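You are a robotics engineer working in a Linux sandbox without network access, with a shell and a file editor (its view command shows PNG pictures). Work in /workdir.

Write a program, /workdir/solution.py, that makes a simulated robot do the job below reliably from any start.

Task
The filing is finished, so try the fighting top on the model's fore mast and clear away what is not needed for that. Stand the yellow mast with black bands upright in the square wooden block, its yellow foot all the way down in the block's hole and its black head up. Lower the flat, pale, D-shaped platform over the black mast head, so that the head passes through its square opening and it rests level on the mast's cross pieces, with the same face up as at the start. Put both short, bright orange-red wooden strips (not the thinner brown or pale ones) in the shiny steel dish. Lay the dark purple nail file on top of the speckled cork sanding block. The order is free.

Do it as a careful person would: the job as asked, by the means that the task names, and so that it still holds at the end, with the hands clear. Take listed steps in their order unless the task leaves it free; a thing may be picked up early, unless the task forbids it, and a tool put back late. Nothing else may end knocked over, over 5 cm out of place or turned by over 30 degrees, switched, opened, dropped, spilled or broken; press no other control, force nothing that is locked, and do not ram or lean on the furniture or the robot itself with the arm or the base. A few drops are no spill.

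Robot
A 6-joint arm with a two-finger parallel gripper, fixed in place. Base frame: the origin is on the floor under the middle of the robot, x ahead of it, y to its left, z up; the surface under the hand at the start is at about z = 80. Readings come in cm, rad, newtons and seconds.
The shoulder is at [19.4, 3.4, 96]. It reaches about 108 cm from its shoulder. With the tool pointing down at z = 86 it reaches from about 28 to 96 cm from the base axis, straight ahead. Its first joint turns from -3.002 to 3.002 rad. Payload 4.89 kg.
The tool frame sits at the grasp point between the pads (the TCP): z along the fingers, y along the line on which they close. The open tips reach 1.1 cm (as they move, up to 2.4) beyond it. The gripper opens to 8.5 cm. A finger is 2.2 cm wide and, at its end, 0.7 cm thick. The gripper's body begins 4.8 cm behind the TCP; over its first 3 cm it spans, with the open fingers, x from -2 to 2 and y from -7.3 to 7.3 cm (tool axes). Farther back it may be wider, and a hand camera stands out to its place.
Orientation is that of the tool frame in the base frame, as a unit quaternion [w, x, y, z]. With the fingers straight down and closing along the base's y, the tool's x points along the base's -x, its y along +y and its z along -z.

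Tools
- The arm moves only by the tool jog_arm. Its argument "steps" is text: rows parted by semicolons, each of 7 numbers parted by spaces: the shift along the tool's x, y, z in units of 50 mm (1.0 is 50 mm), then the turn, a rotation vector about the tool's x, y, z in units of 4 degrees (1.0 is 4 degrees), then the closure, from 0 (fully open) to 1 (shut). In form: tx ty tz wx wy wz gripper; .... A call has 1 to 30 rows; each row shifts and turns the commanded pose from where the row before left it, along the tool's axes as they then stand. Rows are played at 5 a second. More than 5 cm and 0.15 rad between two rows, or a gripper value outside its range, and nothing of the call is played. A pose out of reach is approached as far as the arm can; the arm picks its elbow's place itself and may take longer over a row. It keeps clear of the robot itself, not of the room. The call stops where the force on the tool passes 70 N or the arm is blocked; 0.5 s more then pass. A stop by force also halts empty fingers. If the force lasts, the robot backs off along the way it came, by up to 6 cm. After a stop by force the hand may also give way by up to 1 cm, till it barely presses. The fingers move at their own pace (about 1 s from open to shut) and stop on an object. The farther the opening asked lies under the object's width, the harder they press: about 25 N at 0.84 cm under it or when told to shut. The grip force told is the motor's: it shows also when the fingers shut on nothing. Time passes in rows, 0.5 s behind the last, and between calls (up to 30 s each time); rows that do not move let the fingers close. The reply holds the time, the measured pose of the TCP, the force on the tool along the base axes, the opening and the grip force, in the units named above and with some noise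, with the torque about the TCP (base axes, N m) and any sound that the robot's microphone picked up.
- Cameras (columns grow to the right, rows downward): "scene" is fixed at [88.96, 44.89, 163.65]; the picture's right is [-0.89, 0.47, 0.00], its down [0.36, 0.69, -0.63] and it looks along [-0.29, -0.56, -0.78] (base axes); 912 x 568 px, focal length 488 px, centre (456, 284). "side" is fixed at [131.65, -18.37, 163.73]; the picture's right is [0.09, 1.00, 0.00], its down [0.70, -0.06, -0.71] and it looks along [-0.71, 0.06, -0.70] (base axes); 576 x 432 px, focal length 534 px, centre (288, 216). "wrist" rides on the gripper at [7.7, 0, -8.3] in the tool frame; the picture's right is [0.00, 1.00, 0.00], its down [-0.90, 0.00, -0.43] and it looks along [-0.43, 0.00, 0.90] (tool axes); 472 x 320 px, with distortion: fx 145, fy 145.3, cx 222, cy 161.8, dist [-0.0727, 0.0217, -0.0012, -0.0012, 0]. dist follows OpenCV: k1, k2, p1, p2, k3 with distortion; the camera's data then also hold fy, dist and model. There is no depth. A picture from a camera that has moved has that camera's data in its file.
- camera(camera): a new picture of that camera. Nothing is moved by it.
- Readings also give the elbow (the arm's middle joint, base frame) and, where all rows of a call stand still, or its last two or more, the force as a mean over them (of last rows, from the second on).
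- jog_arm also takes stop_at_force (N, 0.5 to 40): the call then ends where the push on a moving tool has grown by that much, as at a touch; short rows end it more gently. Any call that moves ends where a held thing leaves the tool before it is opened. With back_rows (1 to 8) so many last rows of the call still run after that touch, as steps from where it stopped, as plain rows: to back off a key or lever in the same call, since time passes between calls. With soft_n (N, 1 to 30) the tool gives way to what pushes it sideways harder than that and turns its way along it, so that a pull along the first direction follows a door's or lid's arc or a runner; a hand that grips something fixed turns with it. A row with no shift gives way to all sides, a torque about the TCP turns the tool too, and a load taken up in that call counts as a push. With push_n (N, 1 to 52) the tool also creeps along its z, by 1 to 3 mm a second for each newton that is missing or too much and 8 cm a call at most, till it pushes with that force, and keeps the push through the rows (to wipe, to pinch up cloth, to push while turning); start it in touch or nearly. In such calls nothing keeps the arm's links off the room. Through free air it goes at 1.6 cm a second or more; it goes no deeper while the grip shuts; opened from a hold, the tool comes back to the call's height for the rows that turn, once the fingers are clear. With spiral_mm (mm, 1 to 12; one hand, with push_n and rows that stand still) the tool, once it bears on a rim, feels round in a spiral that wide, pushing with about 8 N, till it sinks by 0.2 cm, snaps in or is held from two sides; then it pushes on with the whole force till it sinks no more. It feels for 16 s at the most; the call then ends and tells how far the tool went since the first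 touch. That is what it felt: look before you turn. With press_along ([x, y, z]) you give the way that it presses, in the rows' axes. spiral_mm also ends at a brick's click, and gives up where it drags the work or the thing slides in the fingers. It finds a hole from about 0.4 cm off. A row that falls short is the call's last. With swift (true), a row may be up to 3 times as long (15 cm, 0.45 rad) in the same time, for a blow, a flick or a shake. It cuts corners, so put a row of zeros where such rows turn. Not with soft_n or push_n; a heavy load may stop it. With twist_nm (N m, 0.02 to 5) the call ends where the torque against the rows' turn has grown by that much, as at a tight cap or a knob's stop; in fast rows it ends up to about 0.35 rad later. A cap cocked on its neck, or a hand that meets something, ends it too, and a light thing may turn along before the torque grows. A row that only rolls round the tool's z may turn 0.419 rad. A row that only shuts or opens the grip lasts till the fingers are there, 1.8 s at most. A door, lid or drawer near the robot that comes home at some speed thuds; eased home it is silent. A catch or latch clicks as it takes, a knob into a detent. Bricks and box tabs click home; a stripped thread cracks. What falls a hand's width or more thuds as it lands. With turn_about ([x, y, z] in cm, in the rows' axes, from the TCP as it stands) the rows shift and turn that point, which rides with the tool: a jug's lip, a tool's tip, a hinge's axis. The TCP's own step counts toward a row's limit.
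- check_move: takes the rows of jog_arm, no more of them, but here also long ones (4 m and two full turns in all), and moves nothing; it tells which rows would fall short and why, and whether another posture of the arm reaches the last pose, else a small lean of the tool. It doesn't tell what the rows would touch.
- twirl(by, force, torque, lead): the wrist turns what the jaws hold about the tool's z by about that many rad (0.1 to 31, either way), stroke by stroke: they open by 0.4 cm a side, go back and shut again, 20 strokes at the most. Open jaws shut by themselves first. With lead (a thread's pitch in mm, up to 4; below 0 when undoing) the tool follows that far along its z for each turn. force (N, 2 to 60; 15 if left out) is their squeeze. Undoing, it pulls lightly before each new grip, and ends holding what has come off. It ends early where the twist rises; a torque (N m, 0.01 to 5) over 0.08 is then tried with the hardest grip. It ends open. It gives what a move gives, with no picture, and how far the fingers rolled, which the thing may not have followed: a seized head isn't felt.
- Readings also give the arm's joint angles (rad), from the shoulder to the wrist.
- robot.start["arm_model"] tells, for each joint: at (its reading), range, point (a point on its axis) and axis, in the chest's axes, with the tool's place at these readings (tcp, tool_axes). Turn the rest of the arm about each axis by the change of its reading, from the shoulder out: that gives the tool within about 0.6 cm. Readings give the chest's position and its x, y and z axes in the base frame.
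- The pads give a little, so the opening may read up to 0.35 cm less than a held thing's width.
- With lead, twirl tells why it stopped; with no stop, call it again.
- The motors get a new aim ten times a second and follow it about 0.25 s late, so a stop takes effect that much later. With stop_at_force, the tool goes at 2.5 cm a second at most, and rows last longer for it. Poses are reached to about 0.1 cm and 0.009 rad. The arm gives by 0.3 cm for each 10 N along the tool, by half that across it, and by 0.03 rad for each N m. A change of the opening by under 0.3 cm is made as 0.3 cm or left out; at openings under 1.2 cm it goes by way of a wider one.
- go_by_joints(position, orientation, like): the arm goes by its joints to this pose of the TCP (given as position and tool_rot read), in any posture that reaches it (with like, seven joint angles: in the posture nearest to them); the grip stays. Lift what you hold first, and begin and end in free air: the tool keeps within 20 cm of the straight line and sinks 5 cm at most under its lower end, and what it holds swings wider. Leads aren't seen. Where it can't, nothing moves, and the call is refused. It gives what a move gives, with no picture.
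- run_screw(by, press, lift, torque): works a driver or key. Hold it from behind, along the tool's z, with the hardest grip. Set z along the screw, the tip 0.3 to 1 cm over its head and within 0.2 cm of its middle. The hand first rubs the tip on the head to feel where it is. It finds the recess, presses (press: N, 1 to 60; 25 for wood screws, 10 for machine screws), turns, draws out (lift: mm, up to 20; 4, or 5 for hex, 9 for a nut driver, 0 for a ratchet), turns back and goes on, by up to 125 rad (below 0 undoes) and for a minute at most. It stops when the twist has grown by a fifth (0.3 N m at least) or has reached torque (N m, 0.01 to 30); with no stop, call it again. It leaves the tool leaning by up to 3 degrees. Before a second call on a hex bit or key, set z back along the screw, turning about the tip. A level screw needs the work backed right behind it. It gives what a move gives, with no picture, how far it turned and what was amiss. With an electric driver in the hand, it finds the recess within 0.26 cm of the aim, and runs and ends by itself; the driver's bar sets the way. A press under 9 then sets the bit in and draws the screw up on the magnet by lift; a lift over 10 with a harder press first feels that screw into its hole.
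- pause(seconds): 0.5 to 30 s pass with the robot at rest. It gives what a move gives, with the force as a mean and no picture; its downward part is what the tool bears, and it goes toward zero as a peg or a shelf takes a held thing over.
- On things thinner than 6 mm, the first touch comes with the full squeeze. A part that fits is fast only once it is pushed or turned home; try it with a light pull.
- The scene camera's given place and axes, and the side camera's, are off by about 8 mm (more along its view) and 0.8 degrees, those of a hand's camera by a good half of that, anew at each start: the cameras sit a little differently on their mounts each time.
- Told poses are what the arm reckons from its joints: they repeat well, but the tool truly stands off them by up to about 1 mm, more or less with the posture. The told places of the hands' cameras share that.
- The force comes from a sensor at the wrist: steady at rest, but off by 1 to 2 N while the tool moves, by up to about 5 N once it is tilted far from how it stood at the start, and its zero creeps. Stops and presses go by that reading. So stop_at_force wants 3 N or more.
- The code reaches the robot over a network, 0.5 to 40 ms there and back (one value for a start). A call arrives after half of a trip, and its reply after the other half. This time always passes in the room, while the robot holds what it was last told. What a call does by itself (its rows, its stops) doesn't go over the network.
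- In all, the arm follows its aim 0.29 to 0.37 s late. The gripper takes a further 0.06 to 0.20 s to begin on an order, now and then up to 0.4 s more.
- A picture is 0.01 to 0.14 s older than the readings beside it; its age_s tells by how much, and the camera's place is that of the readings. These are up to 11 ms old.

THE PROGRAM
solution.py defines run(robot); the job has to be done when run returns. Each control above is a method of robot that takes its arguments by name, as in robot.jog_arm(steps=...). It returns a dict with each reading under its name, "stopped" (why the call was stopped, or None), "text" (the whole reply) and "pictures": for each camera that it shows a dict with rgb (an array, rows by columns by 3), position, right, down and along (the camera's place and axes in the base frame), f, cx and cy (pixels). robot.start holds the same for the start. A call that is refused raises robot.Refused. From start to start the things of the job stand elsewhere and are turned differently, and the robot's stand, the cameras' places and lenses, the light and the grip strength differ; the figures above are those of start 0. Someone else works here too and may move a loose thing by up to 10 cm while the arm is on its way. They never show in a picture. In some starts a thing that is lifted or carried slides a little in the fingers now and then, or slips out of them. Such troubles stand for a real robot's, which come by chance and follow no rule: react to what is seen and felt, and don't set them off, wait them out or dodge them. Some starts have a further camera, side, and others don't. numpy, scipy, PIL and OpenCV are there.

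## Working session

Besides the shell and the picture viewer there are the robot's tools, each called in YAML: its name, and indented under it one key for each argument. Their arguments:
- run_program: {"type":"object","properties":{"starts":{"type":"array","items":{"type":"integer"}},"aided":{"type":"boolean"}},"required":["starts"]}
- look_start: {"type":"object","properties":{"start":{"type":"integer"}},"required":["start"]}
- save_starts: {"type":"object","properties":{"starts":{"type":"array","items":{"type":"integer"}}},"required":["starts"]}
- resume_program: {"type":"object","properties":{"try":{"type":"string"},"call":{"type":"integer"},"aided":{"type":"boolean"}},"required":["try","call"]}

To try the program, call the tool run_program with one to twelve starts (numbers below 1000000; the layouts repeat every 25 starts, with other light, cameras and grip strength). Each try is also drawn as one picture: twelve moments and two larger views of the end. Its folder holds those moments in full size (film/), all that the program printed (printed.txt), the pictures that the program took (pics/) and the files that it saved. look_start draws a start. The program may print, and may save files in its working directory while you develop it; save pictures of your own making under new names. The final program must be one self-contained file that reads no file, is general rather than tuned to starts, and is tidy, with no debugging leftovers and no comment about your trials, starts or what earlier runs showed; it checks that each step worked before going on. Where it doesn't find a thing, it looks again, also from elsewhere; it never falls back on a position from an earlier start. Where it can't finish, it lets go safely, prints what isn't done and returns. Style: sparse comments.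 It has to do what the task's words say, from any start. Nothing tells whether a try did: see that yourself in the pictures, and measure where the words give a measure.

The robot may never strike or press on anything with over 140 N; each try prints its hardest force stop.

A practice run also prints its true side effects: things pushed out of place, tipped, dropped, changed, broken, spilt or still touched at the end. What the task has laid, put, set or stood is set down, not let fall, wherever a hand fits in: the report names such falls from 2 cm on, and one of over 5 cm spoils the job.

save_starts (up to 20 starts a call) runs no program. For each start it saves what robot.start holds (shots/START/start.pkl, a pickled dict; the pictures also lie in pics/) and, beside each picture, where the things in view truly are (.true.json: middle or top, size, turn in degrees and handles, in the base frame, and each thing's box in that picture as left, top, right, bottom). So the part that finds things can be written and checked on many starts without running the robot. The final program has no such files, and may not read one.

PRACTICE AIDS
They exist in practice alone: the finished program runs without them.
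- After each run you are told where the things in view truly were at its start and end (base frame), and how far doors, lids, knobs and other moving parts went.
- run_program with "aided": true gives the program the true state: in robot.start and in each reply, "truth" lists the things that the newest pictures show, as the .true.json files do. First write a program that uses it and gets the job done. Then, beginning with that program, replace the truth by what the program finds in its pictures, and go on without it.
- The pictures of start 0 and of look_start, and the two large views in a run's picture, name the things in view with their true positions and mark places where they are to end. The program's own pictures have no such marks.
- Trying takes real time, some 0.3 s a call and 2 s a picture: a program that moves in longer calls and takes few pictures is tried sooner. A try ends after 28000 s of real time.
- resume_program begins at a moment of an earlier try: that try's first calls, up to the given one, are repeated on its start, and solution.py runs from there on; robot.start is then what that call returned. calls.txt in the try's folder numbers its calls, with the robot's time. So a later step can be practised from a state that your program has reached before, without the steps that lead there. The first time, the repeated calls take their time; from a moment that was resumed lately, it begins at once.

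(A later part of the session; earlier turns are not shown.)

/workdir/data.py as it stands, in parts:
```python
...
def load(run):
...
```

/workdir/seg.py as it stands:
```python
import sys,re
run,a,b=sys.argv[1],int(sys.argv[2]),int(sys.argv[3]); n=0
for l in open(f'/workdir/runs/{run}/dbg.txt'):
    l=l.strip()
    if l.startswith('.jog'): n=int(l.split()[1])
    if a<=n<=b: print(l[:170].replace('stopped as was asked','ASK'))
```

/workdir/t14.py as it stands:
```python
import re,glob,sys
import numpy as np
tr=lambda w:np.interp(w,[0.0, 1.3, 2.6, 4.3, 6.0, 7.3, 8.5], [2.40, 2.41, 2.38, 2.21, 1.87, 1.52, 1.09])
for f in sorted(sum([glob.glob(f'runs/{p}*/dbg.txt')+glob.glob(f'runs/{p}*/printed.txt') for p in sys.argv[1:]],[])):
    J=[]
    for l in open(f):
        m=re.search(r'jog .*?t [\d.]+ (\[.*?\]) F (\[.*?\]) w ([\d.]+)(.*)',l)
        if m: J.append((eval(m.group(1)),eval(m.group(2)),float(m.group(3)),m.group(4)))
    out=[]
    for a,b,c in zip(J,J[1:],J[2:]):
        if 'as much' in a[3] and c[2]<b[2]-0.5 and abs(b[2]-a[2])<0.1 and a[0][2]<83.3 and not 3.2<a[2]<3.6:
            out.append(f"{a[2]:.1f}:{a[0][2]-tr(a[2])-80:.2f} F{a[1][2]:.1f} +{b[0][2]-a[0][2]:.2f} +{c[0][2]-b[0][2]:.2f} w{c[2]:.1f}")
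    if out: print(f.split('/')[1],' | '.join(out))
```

run_program:
  starts: [2,3,4,5,6,7,8,9]
  aided: true

```text
start 2: the program ran to its end; ended at 673 s after 369 calls; force stops 0; side effects: none; picture: runs/011_start2/film.png
truly, at the start (base frame, cm): fore mast middle [61.7, -4.8, 81.8], turned 45.0 degrees; mast block socket top [42.4, -28.3, 80.8], turned -135.0 degrees; fighting top middle [76.2, -27.1, 80.5], turned -131.0 degrees; mast crosstrees top [55.0, -11.5, 82.6], turned 45.0 degrees; notched trestletree middle [80.8, -37.9, 80.5], turned -6.0 degrees; parts dish top [25.8, -48.9, 81.0], turned 42.0 degrees; notched trestletree middle [84.4, -41.1, 80.5], turned 28.0 degrees; nail file middle [80.0, -23.5, 80.5], turned -57.0 degrees; sanding block middle [82.7, 6.2, 81.5], turned 162.0 degrees; pin vice middle [78.6, -16.3, 81.0], turned -67.0 degrees; mast holding block middle [42.4, -28.3, 82.1], turned -135.0 degrees; walnut batten middle [69.2, -28.5, 80.4], turned -174.0 degrees; glue tube cap middle [81.8, -15.2, 81.0], turned 174.0 degrees; glue tube middle [81.6, -17.1, 80.7], turned 174.0 degrees; black bottle cap middle [82.3, -22.2, 80.7], turned -135.0 degrees; marker cap middle [87.1, -12.6, 80.7], turned 111.0 degrees
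truly, at the end (base frame, cm): fore mast middle [42.4, -28.3, 95.5], turned -134.0 degrees; mast block socket top [42.4, -28.3, 80.8], turned -135.0 degrees; fighting top middle [42.3, -28.3, 105.2], turned -135.0 degrees; mast crosstrees top [42.4, -28.3, 105.0], turned -134.0 degrees; notched trestletree middle [24.7, -49.2, 81.1], turned -70.0 degrees; parts dish top [25.8, -48.9, 81.0], turned 42.0 degrees; notched trestletree middle [26.8, -48.5, 81.2], turned -70.0 degrees; nail file middle [82.6, 5.9, 83.2], turned -18.0 degrees; sanding block middle [82.8, 6.2, 81.5], turned 162.0 degrees; mast holding block middle [42.4, -28.3, 82.1], turned -135.0 degrees; walnut batten middle [69.2, -28.5, 80.4], turned -174.0 degrees; empty zip bag middle [69.0, -36.4, 80.4], its own corners [[72.8, -29.5, 80.4], [60.6, -35.2, 80.4], [64.5, -43.6, 80.4], [76.7, -37.8, 80.4]], 100% lying open; drill switch middle [48.4, -70.0, 97.7], turned to -12.0 degrees (shut -12.0, open 12.0); steel parts dish middle [25.8, -48.9, 81.5], turned 42.0 degrees
truly, parts that move: drill switch turns from -12 (shut) to 12 (open) degrees: -12 at the start, -12 to -12 on the way, -12 at the end; drill quill slides from 0 (shut) to 30 (open) mm: -0 at the start, -0 to -0 on the way, -0 at the end; drill feed lever turns from 0 (shut) to 60 (open) degrees: -0 at the start, -0 to -0 on the way, -0 at the end; drill chuck turns from 0 (shut) to 360 (open) degrees: 0 at the start, 0 to 0 on the way, 0 at the end; serving bobbin slides from 0 (shut) to 130 (open) mm: 0 at the start, 0 to 0 on the way, 0 at the end
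Done.

start 3: the program ran to its end; ended at 625 s after 339 calls; force stops 0; side effects: none; picture: runs/011_start3/film.png
truly, at the start (base frame, cm): fore mast middle [61.7, -11.9, 81.8], turned 45.0 degrees; mast block socket top [42.4, -35.4, 80.8], turned -135.0 degrees; fighting top middle [76.2, -34.2, 80.5], turned -131.0 degrees; mast crosstrees top [55.0, -18.6, 82.6], turned 45.0 degrees; notched trestletree middle [59.5, -57.4, 80.5], turned -141.0 degrees; parts dish top [18.6, -59.2, 81.0], turned -68.0 degrees; notched trestletree middle [72.0, -52.5, 80.5], turned -128.0 degrees; nail file middle [79.9, -30.6, 80.5], turned -57.0 degrees; sanding block middle [82.5, 11.8, 81.5], turned -160.0 degrees
truly, at the end (base frame, cm): fore mast middle [42.4, -35.4, 95.5], turned -135.0 degrees; mast block socket top [42.4, -35.3, 80.8], turned -135.0 degrees; fighting top middle [42.5, -35.3, 105.2], turned 45.0 degrees; mast crosstrees top [42.4, -35.4, 105.0], turned -135.0 degrees; notched trestletree middle [52.7, -54.2, 80.5], turned -144.0 degrees; parts dish top [18.6, -59.2, 81.0], turned -68.0 degrees; notched trestletree middle [17.4, -59.2, 81.1], turned -80.0 degrees; nail file middle [82.8, 12.2, 83.2], turned 19.0 degrees; sanding block middle [82.5, 11.8, 81.5], turned -160.0 degrees; mast holding block middle [42.4, -35.3, 82.1], turned -135.0 degrees; walnut batten middle [69.2, -35.6, 80.4], turned -174.0 degrees; drill switch middle [48.4, -77.1, 97.7], turned to -12.0 degrees (shut -12.0, open 12.0); empty zip bag middle [69.1, -43.5, 80.4], its own corners [[72.8, -36.7, 80.4], [60.7, -42.4, 80.4], [64.6, -50.8, 80.4], [76.8, -45.0, 80.4]], 100% lying open
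truly, parts that move: drill switch turns from -12 (shut) to 12 (open) degrees: -12 at the start, -12 to -12 on the way, -12 at the end; drill quill slides from 0 (shut) to 30 (open) mm: -0 at the start, -0 to -0 on the way, -0 at the end; drill feed lever turns from 0 (shut) to 60 (open) degrees: -0 at the start, -0 to -0 on the way, -0 at the end; drill chuck turns from 0 (shut) to 360 (open) degrees: 0 at the start, 0 to 0 on the way, 0 at the end; serving crank turns from 0 (shut) to 360 (open) degrees: -0 at the start, -0 to -0 on the way, -0 at the end; serving bobbin slides from 0 (shut) to 130 (open) mm: 0 at the start, 0 to 0 on the way, 0 at the end; serving lay shaft turns from 0 (shut) to 360 (open) degrees: -0 at the start, -0 to -0 on the way, -0 at the end; sanding disc turns from 0 (shut) to 360 (open) degrees: 0 at the start, 0 to 0 on the way, 0 at the end
Not done: put both strips in the dish (the orange strip was not found)

start 4: the program ran to its end; ended at 729 s after 392 calls; force stops 0; side effects: none; picture: runs/011_start4/film.png
truly, at the start (base frame, cm): fore mast middle [58.1, -1.3, 81.8], turned 45.0 degrees; mast block socket top [38.9, -24.7, 80.8], turned -135.0 degrees; fighting top middle [72.7, -23.5, 80.5], turned -131.0 degrees; mast crosstrees top [51.4, -7.9, 82.6], turned 45.0 degrees; notched trestletree middle [57.5, -53.2, 80.5], turned 83.0 degrees; parts dish top [23.6, -25.9, 81.0], turned -47.0 degrees; notched trestletree middle [79.8, -36.5, 80.5], turned 101.0 degrees; nail file middle [76.4, -20.0, 80.5], turned -57.0 degrees; sanding block middle [83.0, 10.5, 81.5], turned 47.0 degrees; mast holding block middle [38.9, -24.7, 82.1], turned -135.0 degrees; steel parts dish middle [23.6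, -25.9, 81.5], turned -47.0 degrees; walnut batten middle [65.7, -25.0, 80.4], turned -174.0 degrees; empty zip bag middle [65.5, -32.9, 80.4], its own corners [[69.3, -26.0, 80.4], [57.1, -31.8, 80.4], [61.1, -40.1, 80.4], [73.2, -34.4, 80.4]], 100% lying open; pin vice middle [75.1, -12.7, 81.0], turned -67.0 degrees
truly, at the end (base frame, cm): fore mast middle [38.9, -24.7, 95.5], turned -135.0 degrees; mast block socket top [38.9, -24.7, 80.8], turned -135.0 degrees; fighting top middle [39.0, -24.8, 105.2], turned -135.0 degrees; mast crosstrees top [38.9, -24.7, 105.0], turned -135.0 degrees; notched trestletree middle [24.7, -25.4, 81.1], turned -58.0 degrees; parts dish top [23.6, -26.0, 81.0], turned -46.0 degrees; notched trestletree middle [75.1, -42.5, 80.5], turned 99.0 degrees; nail file middle [82.7, 10.6, 83.2], turned 46.0 degrees; sanding block middle [83.0, 10.5, 81.5], turned 47.0 degrees; mast holding block middle [38.9, -24.7, 82.1], turned -135.0 degrees; steel parts dish middle [23.6, -26.0, 81.5], turned -46.0 degrees; walnut batten middle [65.7, -25.0, 80.4], turned -174.0 degrees; empty zip bag middle [65.1, -33.9, 80.4], its own corners [[68.5, -26.9, 80.4], [56.6, -33.2, 80.4], [61.0, -41.4, 80.4], [72.8, -35.0, 80.4]], 100% lying open; drill switch middle [44.8, -66.5, 97.7], turned to -12.0 degrees (shut -12.0, open 12.0)
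truly, parts that move: drill switch turns from -12 (shut) to 12 (open) degrees: -12 at the start, -12 to -12 on the way, -12 at the end; drill quill slides from 0 (shut) to 30 (open) mm: -0 at the start, -0 to -0 on the way, -0 at the end; drill feed lever turns from 0 (shut) to 60 (open) degrees: -0 at the start, -0 to -0 on the way, -0 at the end; drill chuck turns from 0 (shut) to 360 (open) degrees: 0 at the start, 0 to 0 on the way, 0 at the end; sanding disc turns from 0 (shut) to 360 (open) degrees: 0 at the start, 0 to 0 on the way, 0 at the end; sander switch turns from -12 (shut) to 12 (open) degrees: -12 at the start, -12 to -12 on the way, -12 at the end
Not done: put both strips in the dish (the orange strip was not found)

start 5: the program ran to its end; ended at 793 s after 433 calls; force stops 2, the hardest at 90 N; side effects: none; picture: runs/011_start5/film.png
truly, at the start (base frame, cm): fore mast middle [68.7, -4.8, 81.8], turned 45.0 degrees; mast block socket top [49.5, -28.3, 80.8], turned -135.0 degrees; fighting top middle [83.3, -27.1, 80.5], turned -131.0 degrees; mast crosstrees top [62.1, -11.5, 82.6], turned 45.0 degrees; notched trestletree middle [71.9, -52.2, 80.5], turned -84.0 degrees; parts dish top [27.6, -35.6, 81.0], turned 56.0 degrees; notched trestletree middle [71.1, -26.7, 80.5], turned 82.0 degrees; nail file middle [87.0, -23.5, 80.5], turned -57.0 degrees; sanding block middle [80.7, 20.0, 81.5], turned -139.0 degrees
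truly, at the end (base frame, cm): fore mast middle [49.5, -28.3, 95.5], turned -135.0 degrees; mast block socket top [49.5, -28.3, 80.8], turned -135.0 degrees; fighting top middle [49.6, -28.2, 105.2], turned 45.0 degrees; mast crosstrees top [49.5, -28.3, 105.0], turned -135.0 degrees; notched trestletree middle [73.1, -51.8, 80.5], turned -82.0 degrees; parts dish top [27.6, -35.6, 81.0], turned 56.0 degrees; notched trestletree middle [26.7, -36.3, 81.1], turned 116.0 degrees; nail file middle [80.8, 20.4, 83.2], turned 40.0 degrees; sanding block middle [80.7, 20.0, 81.5], turned -139.0 degrees; mast holding block middle [49.5, -28.3, 82.1], turned -135.0 degrees; walnut batten middle [76.3, -28.5, 80.4], turned -174.0 degrees; empty zip bag middle [76.1, -36.5, 80.4], its own corners [[79.9, -29.6, 80.4], [67.7, -35.3, 80.4], [71.7, -43.7, 80.4], [83.9, -37.9, 80.4]], 100% lying open; steel parts dish middle [27.6, -35.6, 81.5], turned 56.0 degrees; drill switch middle [55.5, -70.0, 97.7], turned to -12.0 degrees (shut -12.0, open 12.0)
truly, parts that move: drill switch turns from -12 (shut) to 12 (open) degrees: -12 at the start, -12 to -12 on the way, -12 at the end; drill quill slides from 0 (shut) to 30 (open) mm: -0 at the start, -0 to -0 on the way, -0 at the end; drill chuck turns from 0 (shut) to 360 (open) degrees: 0 at the start, 0 to 0 on the way, 0 at the end
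Not done: put both strips in the dish (the orange strip was not found)

start 6: the program ran to its end; ended at 988 s after 562 calls; force stops 3, the hardest at 1319 N; side effects: lime strip tipped; steel rule tipped; bottle cap tipped; thread hank tipped; mast cap tipped; beeswax tipped; picture: runs/011_start6/film.png
truly, at the start (base frame, cm): fore mast middle [58.1, -1.3, 81.8], turned 45.0 degrees; mast block socket top [38.9, -24.7, 80.8], turned -135.0 degrees; fighting top middle [72.7, -23.5, 80.5], turned -131.0 degrees; mast crosstrees top [51.4, -7.9, 82.6], turned 45.0 degrees; notched trestletree middle [76.6, -40.1, 80.5], turned 144.0 degrees; parts dish top [20.7, -43.8, 81.0], turned 161.0 degrees; notched trestletree middle [89.7, -32.2, 80.5], turned -61.0 degrees; nail file middle [76.4, -20.0, 80.5], turned -57.0 degrees; sanding block middle [76.2, 15.8, 81.5], turned 71.0 degrees; mast holding block middle [38.9, -24.7, 82.1], turned -135.0 degrees; steel parts dish middle [20.7, -43.8, 81.5], turned 161.0 degrees; cotton rag middle [34.8, -55.7, 80.1], its own corners [[33.3, -46.5, 80.1], [33.2, -46.7, 80.3], [43.6, -57.5, 80.2], [43.7, -57.3, 80.1]], 52% lying open; drill switch middle [44.8, -66.5, 97.7], turned to -12.0 degrees (shut -12.0, open 12.0); empty zip bag middle [65.5, -32.9, 80.4], its own corners [[69.3, -26.0, 80.4], [57.1, -31.8, 80.4], [61.1, -40.1, 80.4], [73.2, -34.4, 80.4]], 100% lying open; walnut batten middle [65.7, -25.0, 80.4], turned -174.0 degrees; drill quill middle [46.0, -70.0, 95.1], slid to -0.0 (shut 0.0, open 3.0)
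truly, at the end (base frame, cm): fore mast middle [38.9, -24.7, 95.5], turned -141.0 degrees; mast block socket top [38.9, -24.7, 80.8], turned -135.0 degrees; fighting top middle [38.9, -24.7, 105.2], turned -134.0 degrees; mast crosstrees top [38.9, -24.7, 105.0], turned -141.0 degrees; notched trestletree middle [54.4, -19.2, 80.2], turned -64.0 degrees; parts dish top [20.7, -43.8, 81.0], turned 161.0 degrees; notched trestletree middle [114.4, -18.5, 80.8], turned 13.0 degrees; nail file middle [75.8, 15.7, 83.2], turned 71.0 degrees; sanding block middle [76.2, 15.8, 81.5], turned 71.0 degrees; mast holding block middle [38.9, -24.7, 82.1], turned -135.0 degrees; walnut batten middle [56.7, -15.0, 80.1], turned -161.0 degrees; drill switch middle [44.8, -66.5, 97.7], turned to -12.0 degrees (shut -12.0, open 12.0); empty zip bag middle [66.5, -34.7, 80.1], its own corners [[67.2, -26.8, 80.1], [58.4, -37.0, 80.1], [65.4, -43.1, 80.1], [74.2, -32.9, 80.1]], 100% lying open; steel parts dish middle [20.7, -43.8, 81.5], turned 161.0 degrees
truly, parts that move: drill switch turns from -12 (shut) to 12 (open) degrees: -12 at the start, -12 to -12 on the way, -12 at the end; drill quill slides from 0 (shut) to 30 (open) mm: -0 at the start, -0 to -0 on the way, -0 at the end; drill feed lever turns from 0 (shut) to 60 (open) degrees: -0 at the start, -0 to -0 on the way, -0 at the end; drill chuck turns from 0 (shut) to 360 (open) degrees: 0 at the start, 0 to 0 on the way, 0 at the end; serving bobbin slides from 0 (shut) to 130 (open) mm: 0 at the start, 0 to 0 on the way, 0 at the end; sanding disc turns from 0 (shut) to 360 (open) degrees: 0 at the start, 0 to 0 on the way, 0 at the end; sander switch turns from -12 (shut) to 12 (open) degrees: -12 at the start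, -12 to -12 on the way, -12 at the end
Not done: put both strips in the dish (the orange strip was not found)

start 7: the program ran to its end; ended at 769 s after 437 calls; force stops 0; side effects: none; picture: runs/011_start7/film.png
truly, at the start (base frame, cm): fore mast middle [61.7, -4.8, 81.8], turned 45.0 degrees; mast block socket top [42.4, -28.3, 80.8], turned -135.0 degrees; fighting top middle [80.9, -45.4, 80.5], turned -130.0 degrees; mast crosstrees top [55.0, -11.5, 82.6], turned 45.0 degrees; notched trestletree middle [53.5, -48.8, 80.5], turned -138.0 degrees; parts dish top [15.2, -45.6, 81.0], turned 97.0 degrees; notched trestletree middle [70.2, -50.6, 80.5], turned 25.0 degrees; nail file middle [79.9, -23.5, 80.5], turned -57.0 degrees; sanding block middle [74.4, 13.4, 81.5], turned -163.0 degrees; mast holding block middle [42.4, -28.3, 82.1], turned -135.0 degrees; walnut batten middle [69.2, -28.5, 80.4], turned -174.0 degrees; empty zip bag middle [69.1, -36.5, 80.4], its own corners [[72.8, -29.6, 80.4], [60.7, -35.3, 80.4], [64.6, -43.7, 80.4], [76.8, -37.9, 80.4]], 100% lying open; pin vice middle [78.6, -16.3, 81.0], turned -67.0 degrees; glue tube middle [81.6, -17.1, 80.7], turned 174.0 degrees; black bottle cap middle [82.3, -22.2, 80.7], turned -135.0 degrees
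truly, at the end (base frame, cm): fore mast middle [42.4, -28.3, 95.5], turned -135.0 degrees; mast block socket top [42.4, -28.3, 80.8], turned -135.0 degrees; fighting top middle [42.1, -28.0, 105.2], turned -136.0 degrees; mast crosstrees top [42.4, -28.3, 105.0], turned -135.0 degrees; notched trestletree middle [16.4, -45.3, 81.1], turned 109.0 degrees; parts dish top [15.2, -45.6, 81.0], turned 97.0 degrees; notched trestletree middle [14.1, -45.7, 81.1], turned 100.0 degrees; nail file middle [74.5, 13.7, 83.2], turned 17.0 degrees; sanding block middle [74.4, 13.4, 81.5], turned -163.0 degrees; mast holding block middle [42.4, -28.3, 82.1], turned -135.0 degrees; walnut batten middle [69.2, -28.5, 80.4], turned -174.0 degrees; empty zip bag middle [69.1, -36.5, 80.4], its own corners [[72.8, -29.6, 80.4], [60.7, -35.3, 80.4], [64.6, -43.7, 80.4], [76.8, -38.0, 80.4]], 100% lying open; drill switch middle [48.4, -70.0, 97.7], turned to -12.0 degrees (shut -12.0, open 12.0)
truly, parts that move: drill switch turns from -12 (shut) to 12 (open) degrees: -12 at the start, -12 to -12 on the way, -12 at the end; drill quill slides from 0 (shut) to 30 (open) mm: -0 at the start, -0 to -0 on the way, -0 at the end; drill feed lever turns from 0 (shut) to 60 (open) degrees: -0 at the start, -0 to -0 on the way, -0 at the end; drill chuck turns from 0 (shut) to 360 (open) degrees: 0 at the start, 0 to 0 on the way, 0 at the end; serving bobbin slides from 0 (shut) to 130 (open) mm: 0 at the start, 0 to 0 on the way, 0 at the end; serving crank turns from 0 (shut) to 360 (open) degrees: -0 at the start, -0 to -0 on the way, -0 at the end; serving lay shaft turns from 0 (shut) to 360 (open) degrees: -0 at the start, -0 to -0 on the way, -0 at the end; sander switch turns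 from -12 (shut) to 12 (open) degrees: -12 at the start, -12 to -12 on the way, -12 at the end
Done.

start 8: the program ran to its end; ended at 702 s after 368 calls; force stops 1, the hardest at 70 N; side effects: none; picture: runs/011_start8/film.png
truly, at the start (base frame, cm): fore mast middle [61.7, -4.8, 81.8], turned 45.0 degrees; mast block socket top [42.4, -28.3, 80.8], turned -135.0 degrees; fighting top middle [76.2, -27.1, 80.5], turned -131.0 degrees; mast crosstrees top [55.0, -11.5, 82.6], turned 45.0 degrees; notched trestletree middle [70.2, -54.4, 80.5], turned 175.0 degrees; parts dish top [17.7, -56.4, 81.0], turned -110.0 degrees; notched trestletree middle [82.0, -41.4, 80.5], turned -151.0 degrees; nail file middle [79.9, -23.5, 80.5], turned -57.0 degrees; sanding block middle [80.3, 19.8, 81.5], turned 173.0 degrees
truly, at the end (base frame, cm): fore mast middle [42.4, -28.3, 95.5], turned -135.0 degrees; mast block socket top [42.4, -28.3, 80.8], turned -135.0 degrees; fighting top middle [42.2, -28.0, 105.2], turned 45.0 degrees; mast crosstrees top [42.4, -28.3, 105.0], turned -135.0 degrees; notched trestletree middle [70.2, -54.4, 80.5], turned 175.0 degrees; parts dish top [17.7, -56.4, 81.0], turned -110.0 degrees; notched trestletree middle [17.5, -54.8, 81.1], turned -1.0 degrees; nail file middle [80.4, 19.6, 83.2], turned -7.0 degrees; sanding block middle [80.3, 19.8, 81.5], turned 173.0 degrees; mast holding block middle [42.4, -28.3, 82.1], turned -135.0 degrees; walnut batten middle [69.2, -28.5, 80.4], turned -174.0 degrees; empty zip bag middle [69.1, -36.5, 80.4], its own corners [[72.8, -29.6, 80.4], [60.7, -35.3, 80.4], [64.6, -43.7, 80.4], [76.8, -37.9, 80.4]], 100% lying open; drill switch middle [48.4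, -70.0, 97.7], turned to -12.0 degrees (shut -12.0, open 12.0)
truly, parts that move: drill switch turns from -12 (shut) to 12 (open) degrees: -12 at the start, -12 to -12 on the way, -12 at the end; drill quill slides from 0 (shut) to 30 (open) mm: -0 at the start, -0 to -0 on the way, -0 at the end; drill feed lever turns from 0 (shut) to 60 (open) degrees: -0 at the start, -0 to -0 on the way, -0 at the end; drill chuck turns from 0 (shut) to 360 (open) degrees: 0 at the start, 0 to 0 on the way, 0 at the end; serving bobbin slides from 0 (shut) to 130 (open) mm: 0 at the start, 0 to 0 on the way, 0 at the end; serving lay shaft turns from 0 (shut) to 360 (open) degrees: -0 at the start, -0 to -0 on the way, -0 at the end; serving crank turns from 0 (shut) to 360 (open) degrees: -0 at the start, -0 to -0 on the way, -0 at the end; sander switch turns from -12 (shut) to 12 (open) degrees: -12 at the start, -12 to -12 on the way, -12 at the end
Not done: put both strips in the dish (the orange strip was not found)

start 9: the program ran to its end; ended at 1693 s after 1093 calls; force stops 0; side effects: none; picture: runs/011_start9/film.png
truly, at the start (base frame, cm): fore mast middle [61.7, 2.3, 81.8], turned 45.0 degrees; mast block socket top [42.4, -21.2, 80.8], turned -135.0 degrees; fighting top middle [76.2, -20.0, 80.5], turned -131.0 degrees; mast crosstrees top [55.0, -4.4, 82.6], turned 45.0 degrees; notched trestletree middle [70.9, -39.6, 80.5], turned 83.0 degrees; parts dish top [25.2, -36.9, 81.0], turned 35.0 degrees; notched trestletree middle [70.2, -13.9, 80.5], turned -20.0 degrees; nail file middle [80.0, -16.4, 80.5], turned -57.0 degrees; sanding block middle [85.9, 23.1, 81.5], turned -4.0 degrees; mast holding block middle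 [42.4, -21.2, 82.1], turned -135.0 degrees; steel parts dish middle [25.2, -36.9, 81.5], turned 35.0 degrees; cotton rag middle [38.3, -52.2, 80.1], its own corners [[36.8, -43.0, 80.1], [36.8, -43.2, 80.3], [47.2, -53.9, 80.2], [47.2, -53.8, 80.1]], 52% lying open; drill switch middle [48.4, -62.9, 97.7], turned to -12.0 degrees (shut -12.0, open 12.0); drill quill middle [49.5, -66.5, 95.1], slid to -0.0 (shut 0.0, open 3.0); empty zip bag middle [69.1, -29.4, 80.4], its own corners [[72.8, -22.5, 80.4], [60.7, -28.2, 80.4], [64.6, -36.6, 80.4], [76.8, -30.9, 80.4]], 100% lying open; drill feed lever middle [45.4, -69.1, 102.1], turned to -0.0 degrees (shut 0.0, open 60.0)
truly, at the end (base frame, cm): fore mast middle [42.4, -21.2, 95.5], turned 48.0 degrees; mast block socket top [42.4, -21.2, 80.8], turned -135.0 degrees; fighting top middle [42.2, -21.3, 105.2], turned 45.0 degrees; mast crosstrees top [42.4, -21.2, 105.0], turned 48.0 degrees; notched trestletree middle [26.7, -35.6, 81.2], turned -74.0 degrees; parts dish top [25.2, -36.9, 81.0], turned 35.0 degrees; notched trestletree middle [23.9, -37.3, 81.1], turned -60.0 degrees; nail file middle [85.9, 22.9, 83.2], turned -4.0 degrees; sanding block middle [85.9, 23.1, 81.5], turned -4.0 degrees; mast holding block middle [42.4, -21.2, 82.1], turned -135.0 degrees; walnut batten middle [69.2, -21.4, 80.4], turned -174.0 degrees; steel parts dish middle [25.2, -36.9, 81.5], turned 35.0 degrees; empty zip bag middle [69.1, -29.4, 80.4], its own corners [[72.8, -22.5, 80.4], [60.7, -28.2, 80.4], [64.6, -36.6, 80.4], [76.8, -30.9, 80.4]], 100% lying open; drill switch middle [48.4, -62.9, 97.7], turned to -12.0 degrees (shut -12.0, open 12.0)
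truly, parts that move: drill switch turns from -12 (shut) to 12 (open) degrees: -12 at the start, -12 to -12 on the way, -12 at the end; drill quill slides from 0 (shut) to 30 (open) mm: -0 at the start, -0 to -0 on the way, -0 at the end; drill feed lever turns from 0 (shut) to 60 (open) degrees: -0 at the start, -0 to -0 on the way, -0 at the end; drill chuck turns from 0 (shut) to 360 (open) degrees: 0 at the start, 0 to 0 on the way, 0 at the end; serving bobbin slides from 0 (shut) to 130 (open) mm: 0 at the start, 0 to 0 on the way, 0 at the end; sander switch turns from -12 (shut) to 12 (open) degrees: -12 at the start, -12 to -12 on the way, -12 at the end; sanding disc turns from 0 (shut) to 360 (open) degrees: 0 at the start, 0 to 0 on the way, 0 at the end; vice knob turns from 0 (shut) to 2160 (open) degrees: 0 at the start, 0 to 0 on the way, 0 at the end
Not done: put both strips in the dish (the orange strip was not found)
```

```bash
cd /workdir && python3 -W ignore notable.py 011 | cut -c1-150; python3 -W ignore t14.py 011 | cut -c1-420
```

```text
011_start2 END t 673.1 calls 369 cpu 26 cal 0.010 probes 1 park 0 Fmax 5 low {}
     #30 [grip strip] !! grip Trouble the fingers missed the orange strip
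     #46 ~held strip err [-0.18 -0.   -0.01] tilt 6 yaw -70.0
     #68 [grip strip] !! grip Trouble the fingers missed the orange strip
     #83 [grip strip] !! grip Trouble the fingers missed the orange strip
     #98 [grip strip] !! grip Trouble the fingers missed the orange strip
     #113 [grip strip] !! grip Trouble the fingers missed the orange strip
     #129 [grip strip] !! clear_strip Dropped it slipped out of the fingers
     #198 ~held mast err [-1.06  0.02  1.07] tilt 10 yaw -134.0
     #201 ~held mast err [-1.09 -0.07  1.07] tilt 10 yaw -134.0
     #201 [grip mast] !! foot_on_block Trouble the mast's foot can't be made out
     #204 ~held mast err [-1.13 -0.1   1.05] tilt 10 yaw -134.0
     #207 ~held mast err [-1.12 -0.04  1.06] tilt 10 yaw -134.0
     #207 [stand_mast #203] !! foot_on_block Trouble the mast's foot can't be made out
     #210 ~held mast err [-1.15 -0.04  1.07] tilt 10 yaw -134.0
011_start3 END t 624.9 calls 339 cpu 34 cal 0.012 probes 1 park 0 Fmax 20 low {}
     #30 [grip strip] !! grip Trouble the fingers missed the orange strip
     #40 [grip strip] !! confirm Trouble the orange strip is not where it was
     #58 [grip strip] !! grip Trouble the fingers missed the orange strip
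     #63 [clear_strip #62] = inspect strip None
     #75 [grip strip] !! grip Trouble the fingers missed the orange strip
     #90 [grip strip] !! grip Trouble the fingers missed the orange strip
     #116 [clear_strip #115] = inspect strip None
     #118 [clear_strip #115] = inspect strip None
     #130 [sweep #119] = inspect strip None
     #130 [sweep #119] !! clear_strip Missing the orange strip was not found
     #201 [grip top] !! grip Trouble the fingers missed the platform
     #215 F20 grip top
     #215 [grip top] !! grip Trouble the arm met something (None)
     #248 [clear_strip #246] = inspect strip None
011_start4 END t 728.5 calls 392 cpu 34 cal 0.008 probes 5 park 0 Fmax 21 low {'confdish': 0.71}
     #30 [grip strip] !! grip Trouble the fingers missed the orange strip
     #38 [grip strip] !! confirm Trouble the orange strip is not where it was
     #44 [clear_strip #43] = inspect strip None
     #46 [clear_strip #43] = inspect strip None
     #58 [grip strip] !! grip Trouble the fingers missed the orange strip
     #73 [grip strip] !! grip Trouble the fingers missed the orange strip
     #88 [grip strip] !! grip Trouble the fingers missed the orange strip
     #103 [grip strip] !! grip Trouble the fingers missed the orange strip
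     #118 [grip strip] !! grip Trouble the fingers missed the orange strip
     #133 [grip strip] !! grip Trouble the fingers missed the orange strip
     #215 [grip top] !! grip Trouble the fingers missed the platform
     #229 [grip top] !! grip Trouble the fingers missed the platform
     #242 F21 grip top
     #242 [grip top] !! grip Trouble the arm met something (None)
011_start5 END t 792.9 calls 433 cpu 34 cal 0.012 probes 2 park 1 Fmax 24 low {'insptop': 0.69, 'confdish': 0.63}
     #30 [grip strip] !! grip Trouble the fingers missed the orange strip
     #44 [grip strip] !! grip Trouble the arm met something (stopped in row 2: the force on the tool passed its limit at 90 N (the r
     #60 [grip strip] !! grip Trouble the fingers missed the orange strip
     #75 [grip strip] !! grip Trouble the fingers missed the orange strip
     #90 [grip strip] !! grip Trouble the fingers missed the orange strip
     #105 [grip strip] !! grip Trouble the fingers missed the orange strip
     #120 [grip strip] !! grip Trouble the fingers missed the orange strip
     #136 [grip strip] !! grip Trouble the fingers missed the orange strip
     #175 [grip top] !! grip Trouble the fingers missed the platform
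     #189 F24 grip top
     #189 [grip top] !! grip Trouble the arm met something (None)
     #205 F19 grip top
     #205 [grip top] !! grip Trouble the arm met something (None)
     #318 [clear_strip #316] = inspect strip None
011_start6 END t 987.6 calls 562 cpu 33 cal 0.010 probes 4 park 0 Fmax 27 low {}
     #30 [grip strip] !! grip Trouble the fingers missed the orange strip
     #45 [grip strip] !! grip Trouble the fingers missed the orange strip
     #61 [grip strip] !! grip Trouble the fingers missed the orange strip
     #77 [grip strip] !! grip Trouble the fingers missed the orange strip
     #95 [grip strip] !! grip Trouble the fingers missed the orange strip
     #109 [grip strip] !! grip Trouble the arm met something (stopped in row 2: the force on the tool passed its limit at 70 N (the r
     #125 [grip strip] !! grip Trouble the fingers missed the orange strip
     #139 [grip strip] !! grip Trouble the arm met something (stopped in row 1: the force on the tool passed its limit at 70 N (the r
     #155 [grip file] !! grip Trouble the fingers missed the nail file
     #169 [grip file] !! grip Trouble the fingers missed the nail file
     #183 [grip file] !! grip Trouble the fingers missed the nail file
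     #197 ~held file err [-0.08  0.04  0.27] tilt 3 yaw 71.0
     #200 [set_down #198] !! set_down Dropped it slipped out of the fingers
     #277 F27 grip top
011_start7 END t 768.5 calls 437 cpu 28 cal 0.013 probes 1 park 1 Fmax 8 low {}
     #30 [grip strip] !! grip Trouble the fingers missed the orange strip
     #38 [grip strip] !! confirm Trouble the orange strip is not where it was
     #56 [grip strip] !! grip Trouble the fingers missed the orange strip
     #71 [grip strip] !! grip Trouble the fingers missed the orange strip
     #86 [grip strip] !! grip Trouble the fingers missed the orange strip
     #101 [grip strip] !! grip Trouble the fingers missed the orange strip
     #116 [grip strip] !! grip Trouble the fingers missed the orange strip
     #131 [grip strip] !! grip Trouble the fingers missed the orange strip
     #170 [grip top] !! grip Trouble the fingers missed the platform
     #235 ~held top err [ 0.21  0.01 -0.17] tilt 3 yaw -136.0
     #262 [grip strip] !! grip Trouble the fingers missed the orange strip
     #277 [grip strip] !! grip Trouble the fingers missed the orange strip
     #293 [grip strip] !! grip Trouble the fingers missed the orange strip
     #309 [grip strip] !! clear_strip Dropped it slipped out of the fingers
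011_start8 END t 702.4 calls 368 cpu 33 cal 0.010 probes 1 park 0 Fmax 21 low {}
     #30 [grip strip] !! grip Trouble the fingers missed the orange strip
     #45 [grip strip] !! grip Trouble the fingers missed the orange strip
     #60 [grip strip] !! grip Trouble the fingers missed the orange strip
     #76 [grip strip] !! grip Trouble the fingers missed the orange strip
     #91 [grip strip] !! grip Trouble the fingers missed the orange strip
     #105 [grip strip] !! grip Trouble the arm met something (stopped in row 2: the force on the tool passed its limit at 70 N (the r
     #120 [grip strip] !! grip Trouble the fingers missed the orange strip
     #135 [grip strip] !! grip Trouble the fingers missed the orange strip
     #207 [grip top] !! grip Trouble the fingers missed the platform
     #220 F21 grip top
     #220 [grip top] !! grip Trouble the arm met something (None)
     #275 [clear_strip #274] = inspect strip None
     #277 [clear_strip #274] = inspect strip None
     #289 [sweep #278] = inspect strip None
011_start9 END t 1692.8 calls 1093 cpu 54 cal 0.008 probes 165 park 0 Fmax 7 low {'confstrip': 0.69}
     #30 [grip strip] !! grip Trouble the fingers missed the orange strip
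     #45 [grip strip] !! grip Trouble the fingers missed the orange strip
     #60 [grip strip] !! grip Trouble the fingers missed the orange strip
     #76 [grip strip] !! clear_strip Dropped it slipped out of the fingers
     #91 [grip fallen] !! grip Trouble the fingers missed the orange strip
     #107 [grip fallen] !! clear_strip Dropped it slipped out of the fingers
     #112 [clear_strip #111] = inspect fallen strip None
     #114 [clear_strip #111] = inspect strip None
     #116 [clear_strip #111] = inspect strip None
     #139 [clear_strip #138] = inspect strip None
     #141 [clear_strip #138] = inspect strip None
     #163 [grip strip] !! grip Trouble the fingers missed the orange strip
     #179 ~held strip err [0.2  0.01 0.01] tilt 4 yaw -59.0
     #181 [set_down #180] !! set_down Dropped it slipped out of the fingers
011_start2 1.7:0.35 F0.7 +0.11 +0.14 w0.0 | 1.7:0.33 F0.6 +0.14 +0.01 w0.5 | 1.7:0.32 F0.2 +0.13 +0.17 w0.0 | 1.7:0.33 F0.7 +0.13 +0.16 w0.0 | 1.8:0.35 F0.7 +0.09 +0.19 w0.0 | 1.8:0.33 F0.3 +0.10 +0.16 w0.0 | 1.7:0.34 F0.8 +0.12 +-0.05 w0.5 | 1.7:0.33 F0.9 +0.11 +0.00 w0.3 | 2.9:0.32 F0.8 +0.10 +0.00 w1.9 | 6.8:0.35 F0.0 +0.34 +0.04 w5.6 | 8.2:0.76 F-0.5 +0.35 +0.03 w7.4
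011_start3 1.8:0.46 F0.4 +0.09 +0.18 w0.0 | 1.7:0.43 F0.2 +0.11 +-0.01 w0.0 | 1.7:0.45 F0.6 +0.11 +0.16 w0.0 | 1.6:0.45 F0.6 +0.13 +0.15 w0.0 | 1.6:0.66 F1.3 +0.13 +0.01 w0.5 | 2.9:0.42 F0.8 +0.13 +-0.01 w1.9 | 6.8:0.47 F1.8 +0.37 +0.63 w0.0 | 8.1:0.48 F1.5 +0.31 +0.01 w7.4
011_start4 1.7:0.30 F0.3 +0.11 +0.18 w0.0 | 1.8:0.30 F0.5 +0.08 +0.21 w0.0 | 1.7:0.30 F0.4 +0.10 +0.18 w0.0 | 1.7:0.32 F-0.3 +0.10 +0.33 w0.0 | 1.7:0.31 F0.4 +0.10 +0.17 w0.0 | 1.7:0.30 F0.2 +0.09 +0.18 w0.0 | 1.6:0.30 F0.1 +0.11 +0.15 w0.0 | 3.0:0.29 F-0.1 +0.13 +0.00 w1.9 | 6.8:0.29 F0.0 +0.35 +0.37 w0.0 | 6.8:0.30 F-0.2 +0.38 +0.33 w0.0 | 8.2:0.30 F0.8 +0.41 +1.04 w0.0 | 6.8:0.59 F0.5 +0.37 +0.02 w5.7 | 1.7:0.53 F
011_start5 1.8:0.27 F0.8 +0.10 +0.17 w0.0 | 1.7:0.25 F0.5 +0.14 +0.17 w0.0 | 1.7:0.26 F0.9 +0.10 +0.17 w0.0 | 1.7:0.27 F0.7 +0.09 +0.19 w0.0 | 1.7:0.27 F0.7 +0.11 +0.17 w0.0 | 1.6:0.28 F0.6 +0.09 +0.17 w0.0 | 1.7:0.28 F0.5 +0.09 +0.16 w0.0 | 1.7:0.26 F0.6 +0.14 +0.13 w0.0 | 2.9:0.25 F0.4 +0.10 +0.00 w1.9 | 6.8:0.27 F0.6 +0.36 +0.35 w0.0 | 8.2:0.28 F1.1 +0.39 +1.10 w1.8 | 6.8:0.51 F0.6 +0.43 +0.03 w5.6 | 6.8:0.24 F0.7
011_start6 1.6:0.32 F1.0 +0.10 +0.18 w0.0 | 1.8:0.33 F0.7 +0.11 +0.15 w0.0 | 1.8:0.32 F0.6 +0.09 +0.17 w0.0 | 1.7:0.32 F0.6 +0.11 +0.34 w0.0 | 1.8:0.35 F0.6 +0.09 +0.15 w0.0 | 1.8:0.31 F1.3 +0.12 +0.17 w0.0 | 1.7:0.33 F0.8 +0.09 +0.19 w0.0 | 1.7:0.33 F0.9 +0.13 +0.21 w0.0 | 2.9:0.31 F1.0 +0.10 +0.00 w1.9 | 8.2:0.32 F1.2 +0.40 +1.15 w0.6 | 6.8:0.36 F0.9 +0.36 +0.35 w0.0 | 8.1:0.33 F0.9 +0.31 +1.11 w0.2 | 6.8:0.62 F1.2
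011_start7 1.7:0.34 F0.2 +0.10 +0.26 w0.0 | 1.7:0.31 F0.5 +0.13 +0.16 w0.0 | 1.7:0.32 F0.8 +0.08 +0.19 w0.0 | 1.7:0.33 F0.5 +0.09 +0.19 w0.0 | 1.8:0.33 F0.1 +0.10 +0.18 w0.0 | 1.7:0.31 F0.4 +0.12 +0.18 w0.0 | 1.7:0.32 F0.3 +0.11 +0.16 w0.0 | 2.9:0.32 F-0.1 +0.11 +0.00 w1.9 | 6.8:0.35 F-0.1 +0.35 +0.36 w0.0 | 1.7:0.32 F-0.1 +0.12 +0.16 w0.0 | 1.7:0.30 F-0.2 +0.11 +0.19 w0.0 | 1.7:0.33 F0.0 +0.09 +0.19 w0.0 | 1.7:0.32 
011_start8 1.7:0.34 F1.0 +0.11 +0.16 w0.0 | 1.7:0.32 F0.8 +0.11 +0.18 w0.0 | 1.7:0.33 F0.7 +0.11 +0.16 w0.0 | 1.8:0.32 F0.6 +0.11 +0.17 w0.0 | 1.7:0.33 F0.8 +0.11 +0.17 w0.0 | 1.7:0.33 F0.5 +0.10 +0.20 w0.0 | 1.7:0.33 F0.1 +0.11 +0.16 w0.0 | 1.6:0.34 F0.7 +0.09 +0.17 w0.0 | 2.9:0.32 F0.6 +0.13 +0.03 w1.9 | 8.2:0.34 F0.7 +0.41 +1.10 w0.0 | 6.8:0.32 F0.6 +0.33 +0.01 w5.6 | 1.7:0.48 F2.9 +0.12 +0.00 w0.5
011_start9 1.7:0.31 F0.6 +0.09 +0.19 w0.0 | 1.7:0.30 F1.0 +0.11 +0.17 w0.0 | 1.7:0.30 F0.8 +0.09 +0.19 w0.0 | 1.7:0.51 F1.0 +0.12 +0.00 w0.5 | 1.6:0.30 F0.7 +0.08 +0.09 w0.0 | 1.8:0.02 F0.5 +0.09 +0.00 w0.3 | 1.8:0.30 F0.9 +0.11 +0.00 w0.5 | 1.7:0.31 F1.0 +0.09 +0.18 w0.0 | 1.7:0.31 F1.1 +0.11 +0.03 w0.5 | 2.9:0.28 F1.3 +0.10 +0.01 w1.9 | 6.8:0.33 F1.4 +0.34 +0.34 w0.0 | 6.8:0.32 F1.0 +0.37 +0.03 w5.6
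```

```bash
cd /workdir && python3 -W ignore seg.py 011_start6 106 111 | cut -c1-200; python3 -W ignore seg.py 011_start6 136 141| cut -c1-200;  grep -n "limit" runs/011_start6/dbg.txt | cut -c1-150; python3 -W ignore seg.py 011_start5 42 45; python3 - <<'E'
import pickle
for s in (2,4,5,6):
    L=pickle.load(open(f'runs/011_start{s}/log.pkl','rb'))
    print(s,[ (l[3]['grip_width'],l[3]['grasp_force']) for l in L if l[3]['grasp_force']>5][:6])
L=pickle.load(open('runs/011_start6/log.pkl','rb'))
print([t for t in L[9][2]['truth'] if 'trestle' in t['name'] or 'file' in t['name'] or 'fighting' in t['name']])
E
```

```text
.jog 106 4 4.0 t 206.1 [75.9, -39.58, 83.18] F [-0.2, 0.4, 1.1] w 1.77
.jog 107 17 3.0 t 208.2 [75.89, -39.55, 82.71] F [0.0, 0.4, 1.3] w 1.77 stopped in row 8: the force on the tool changed by as much as was aske
.jog 108 2  t 209.3 [75.9, -39.57, 82.83] F [-0.2, 0.7, 0.4] w 1.77
.jog 109 2  t 210.7 [75.91, -39.52, 83.0] F [-0.7, 1.0, 1.8] w 0.0 stopped in row 2: the force on the tool passed its limit at 70 N (the
!! grip Trouble the arm met something (stopped in row 2: the force on the tool passed its limit at 70 N (the readings are from after the stop); the commanded pose is now 
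.jog 110 5  t 211.7 [75.88, -39.53, 85.7] F [-0.2, 0.5, 0.4] w 0.0 stopped in row 3: the held thing left the tool; the commanded pose is
.jog 111 2  t 212.8 [75.88, -39.54, 87.04] F [-0.4, 0.4, 0.1] w 0.0
.jog 136 4 4.0 t 254.9 [77.88, -41.16, 83.2] F [0.0, 0.7, 0.1] w 1.71
.jog 137 17 3.0 t 257.0 [77.9, -41.17, 82.73] F [-0.4, 0.3, 0.9] w 1.71 stopped in row 8: the force on the tool changed by as much as was aske
.jog 138 2  t 258.1 [77.89, -41.15, 82.86] F [-0.6, 0.7, 0.4] w 1.71
.jog 139 2  t 259.3 [77.93, -41.16, 83.07] F [-0.5, 0.4, -0.3] w 0.0 stopped in row 1: the force on the tool passed its limit at 70 N (the
!! grip Trouble the arm met something (stopped in row 1: the force on the tool passed its limit at 70 N (the readings are from after the stop); the commanded pose is now 
.jog 140 5  t 260.9 [77.95, -41.14, 87.14] F [-0.4, 0.4, 0.0] w 0.0
> put_back  #140 t261
.jog 141 1  t 263.0 [77.95, -41.15, 87.14] F [-0.3, 0.3, 0.1] w 8.52
= file_laid  False
> lay_file  #141 t263
= leads cork [76. 16.] 0.89 | [74. 14.] 0.48 | [77. 14.] 0.47 | [75. 19.] 0.45 | [79. 17.] 0.45
171:   .jog 109 2  t 210.7 [75.91, -39.52, 83.0] F [-0.7, 1.0, 1.8] w 0.0 stopped in row 2: the force on the tool passed its limit at 70 N (the 
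172:  !! grip Trouble the arm met something (stopped in row 2: the force on the tool passed its limit at 70 N (the readings are from after the stop); 
219:   .jog 139 2  t 259.3 [77.93, -41.16, 83.07] F [-0.5, 0.4, -0.3] w 0.0 stopped in row 1: the force on the tool passed its limit at 70 N (the 
220:  !! grip Trouble the arm met something (stopped in row 1: the force on the tool passed its limit at 70 N (the readings are from after the stop); 
821:   .jog 509 2  t 888.0 [81.06, -40.91, 93.7] F [-1.3, -1.9, -2.9] w 1.35 stopped in row 1: the force on the tool passed its limit at 1319 N (th
823:  !! grip Trouble the arm met something (stopped in row 1: the force on the tool passed its limit at 1319 N (the readings are from after the stop)
.jog 42 17 3.0 t 83.2 [71.08, -26.66, 82.65] F [0.0, -0.4, 0.5] w 1.72 stopped in row 8: the force on the tool changed by as much as was aske
.jog 43 2  t 84.2 [71.1, -26.67, 82.79] F [-0.3, -0.1, 0.1] w 1.72
.jog 44 2  t 85.7 [71.07, -26.62, 82.96] F [-0.7, -0.1, 0.3] w 0.0 stopped in row 2: the force on the tool passed its limit at 90 N (the
!! grip Trouble the arm met something (stopped in row 2: the force on the tool passed its limit at 90 N (the readings are from after the stop); the commanded pose is now 
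.jog 45 5  t 86.6 [71.12, -26.64, 85.01] F [-0.3, 0.4, 0.1] w 0.0 stopped in row 3: the held thing left the tool; the commanded pose is
2 [(0.48, 27.1), (0.32, 25.2), (1.89, 29.7), (1.09, 30.0), (1.09, 29.8), (1.09, 29.5)]
4 [(1.87, 30.5), (1.09, 30.7), (1.09, 31.0), (5.66, 29.9), (5.66, 30.9), (0.47, 27.2)]
5 [(1.91, 37.6), (1.08, 37.9), (1.08, 37.1), (1.08, 38.1), (5.63, 38.2), (0.48, 34.7)]
6 [(1.89, 44.9), (1.89, 44.7), (1.08, 44.7), (1.08, 44.9), (5.64, 44.2), (5.64, 44.3)]
[{'name': 'fighting top', 'centre': [72.7, -23.5, 80.5], 'size': [5.7, 7.4, 0.3], 'yaw': -131.0, 'tilt': 0, 'foot_top_z': [80.3, 80.6]}, {'name': 'notched trestletree', 'centre': [76.6, -40.1, 80.5], 'size': [5.4, 0.5, 0.3], 'yaw': 144.0, 'tilt': 0, 'foot_top_z': [80.3, 80.6]}, {'name': 'notched trestletree', 'centre': [89.7, -32.2, 80.5], 'size': [5.4, 0.5, 0.3], 'yaw': -61.0, 'tilt': 0, 'foot_top_z': [80.3, 80.6]}, {'name': 'nail file', 'centre': [76.4, -20.0, 80.5], 'size': [17.8, 1.9, 0.3], 'yaw': -57.0, 'tilt': 0, 'foot_top_z': [80.3, 80.6]}, {'name': 'flat needle file', 'centre': [94.1, -44.5, 80.7], 'size': [14.0, 0.9, 0.8], 'yaw': -133.0, 'tilt': 0, 'foot_top_z': [80.3, 81.1]}]
```

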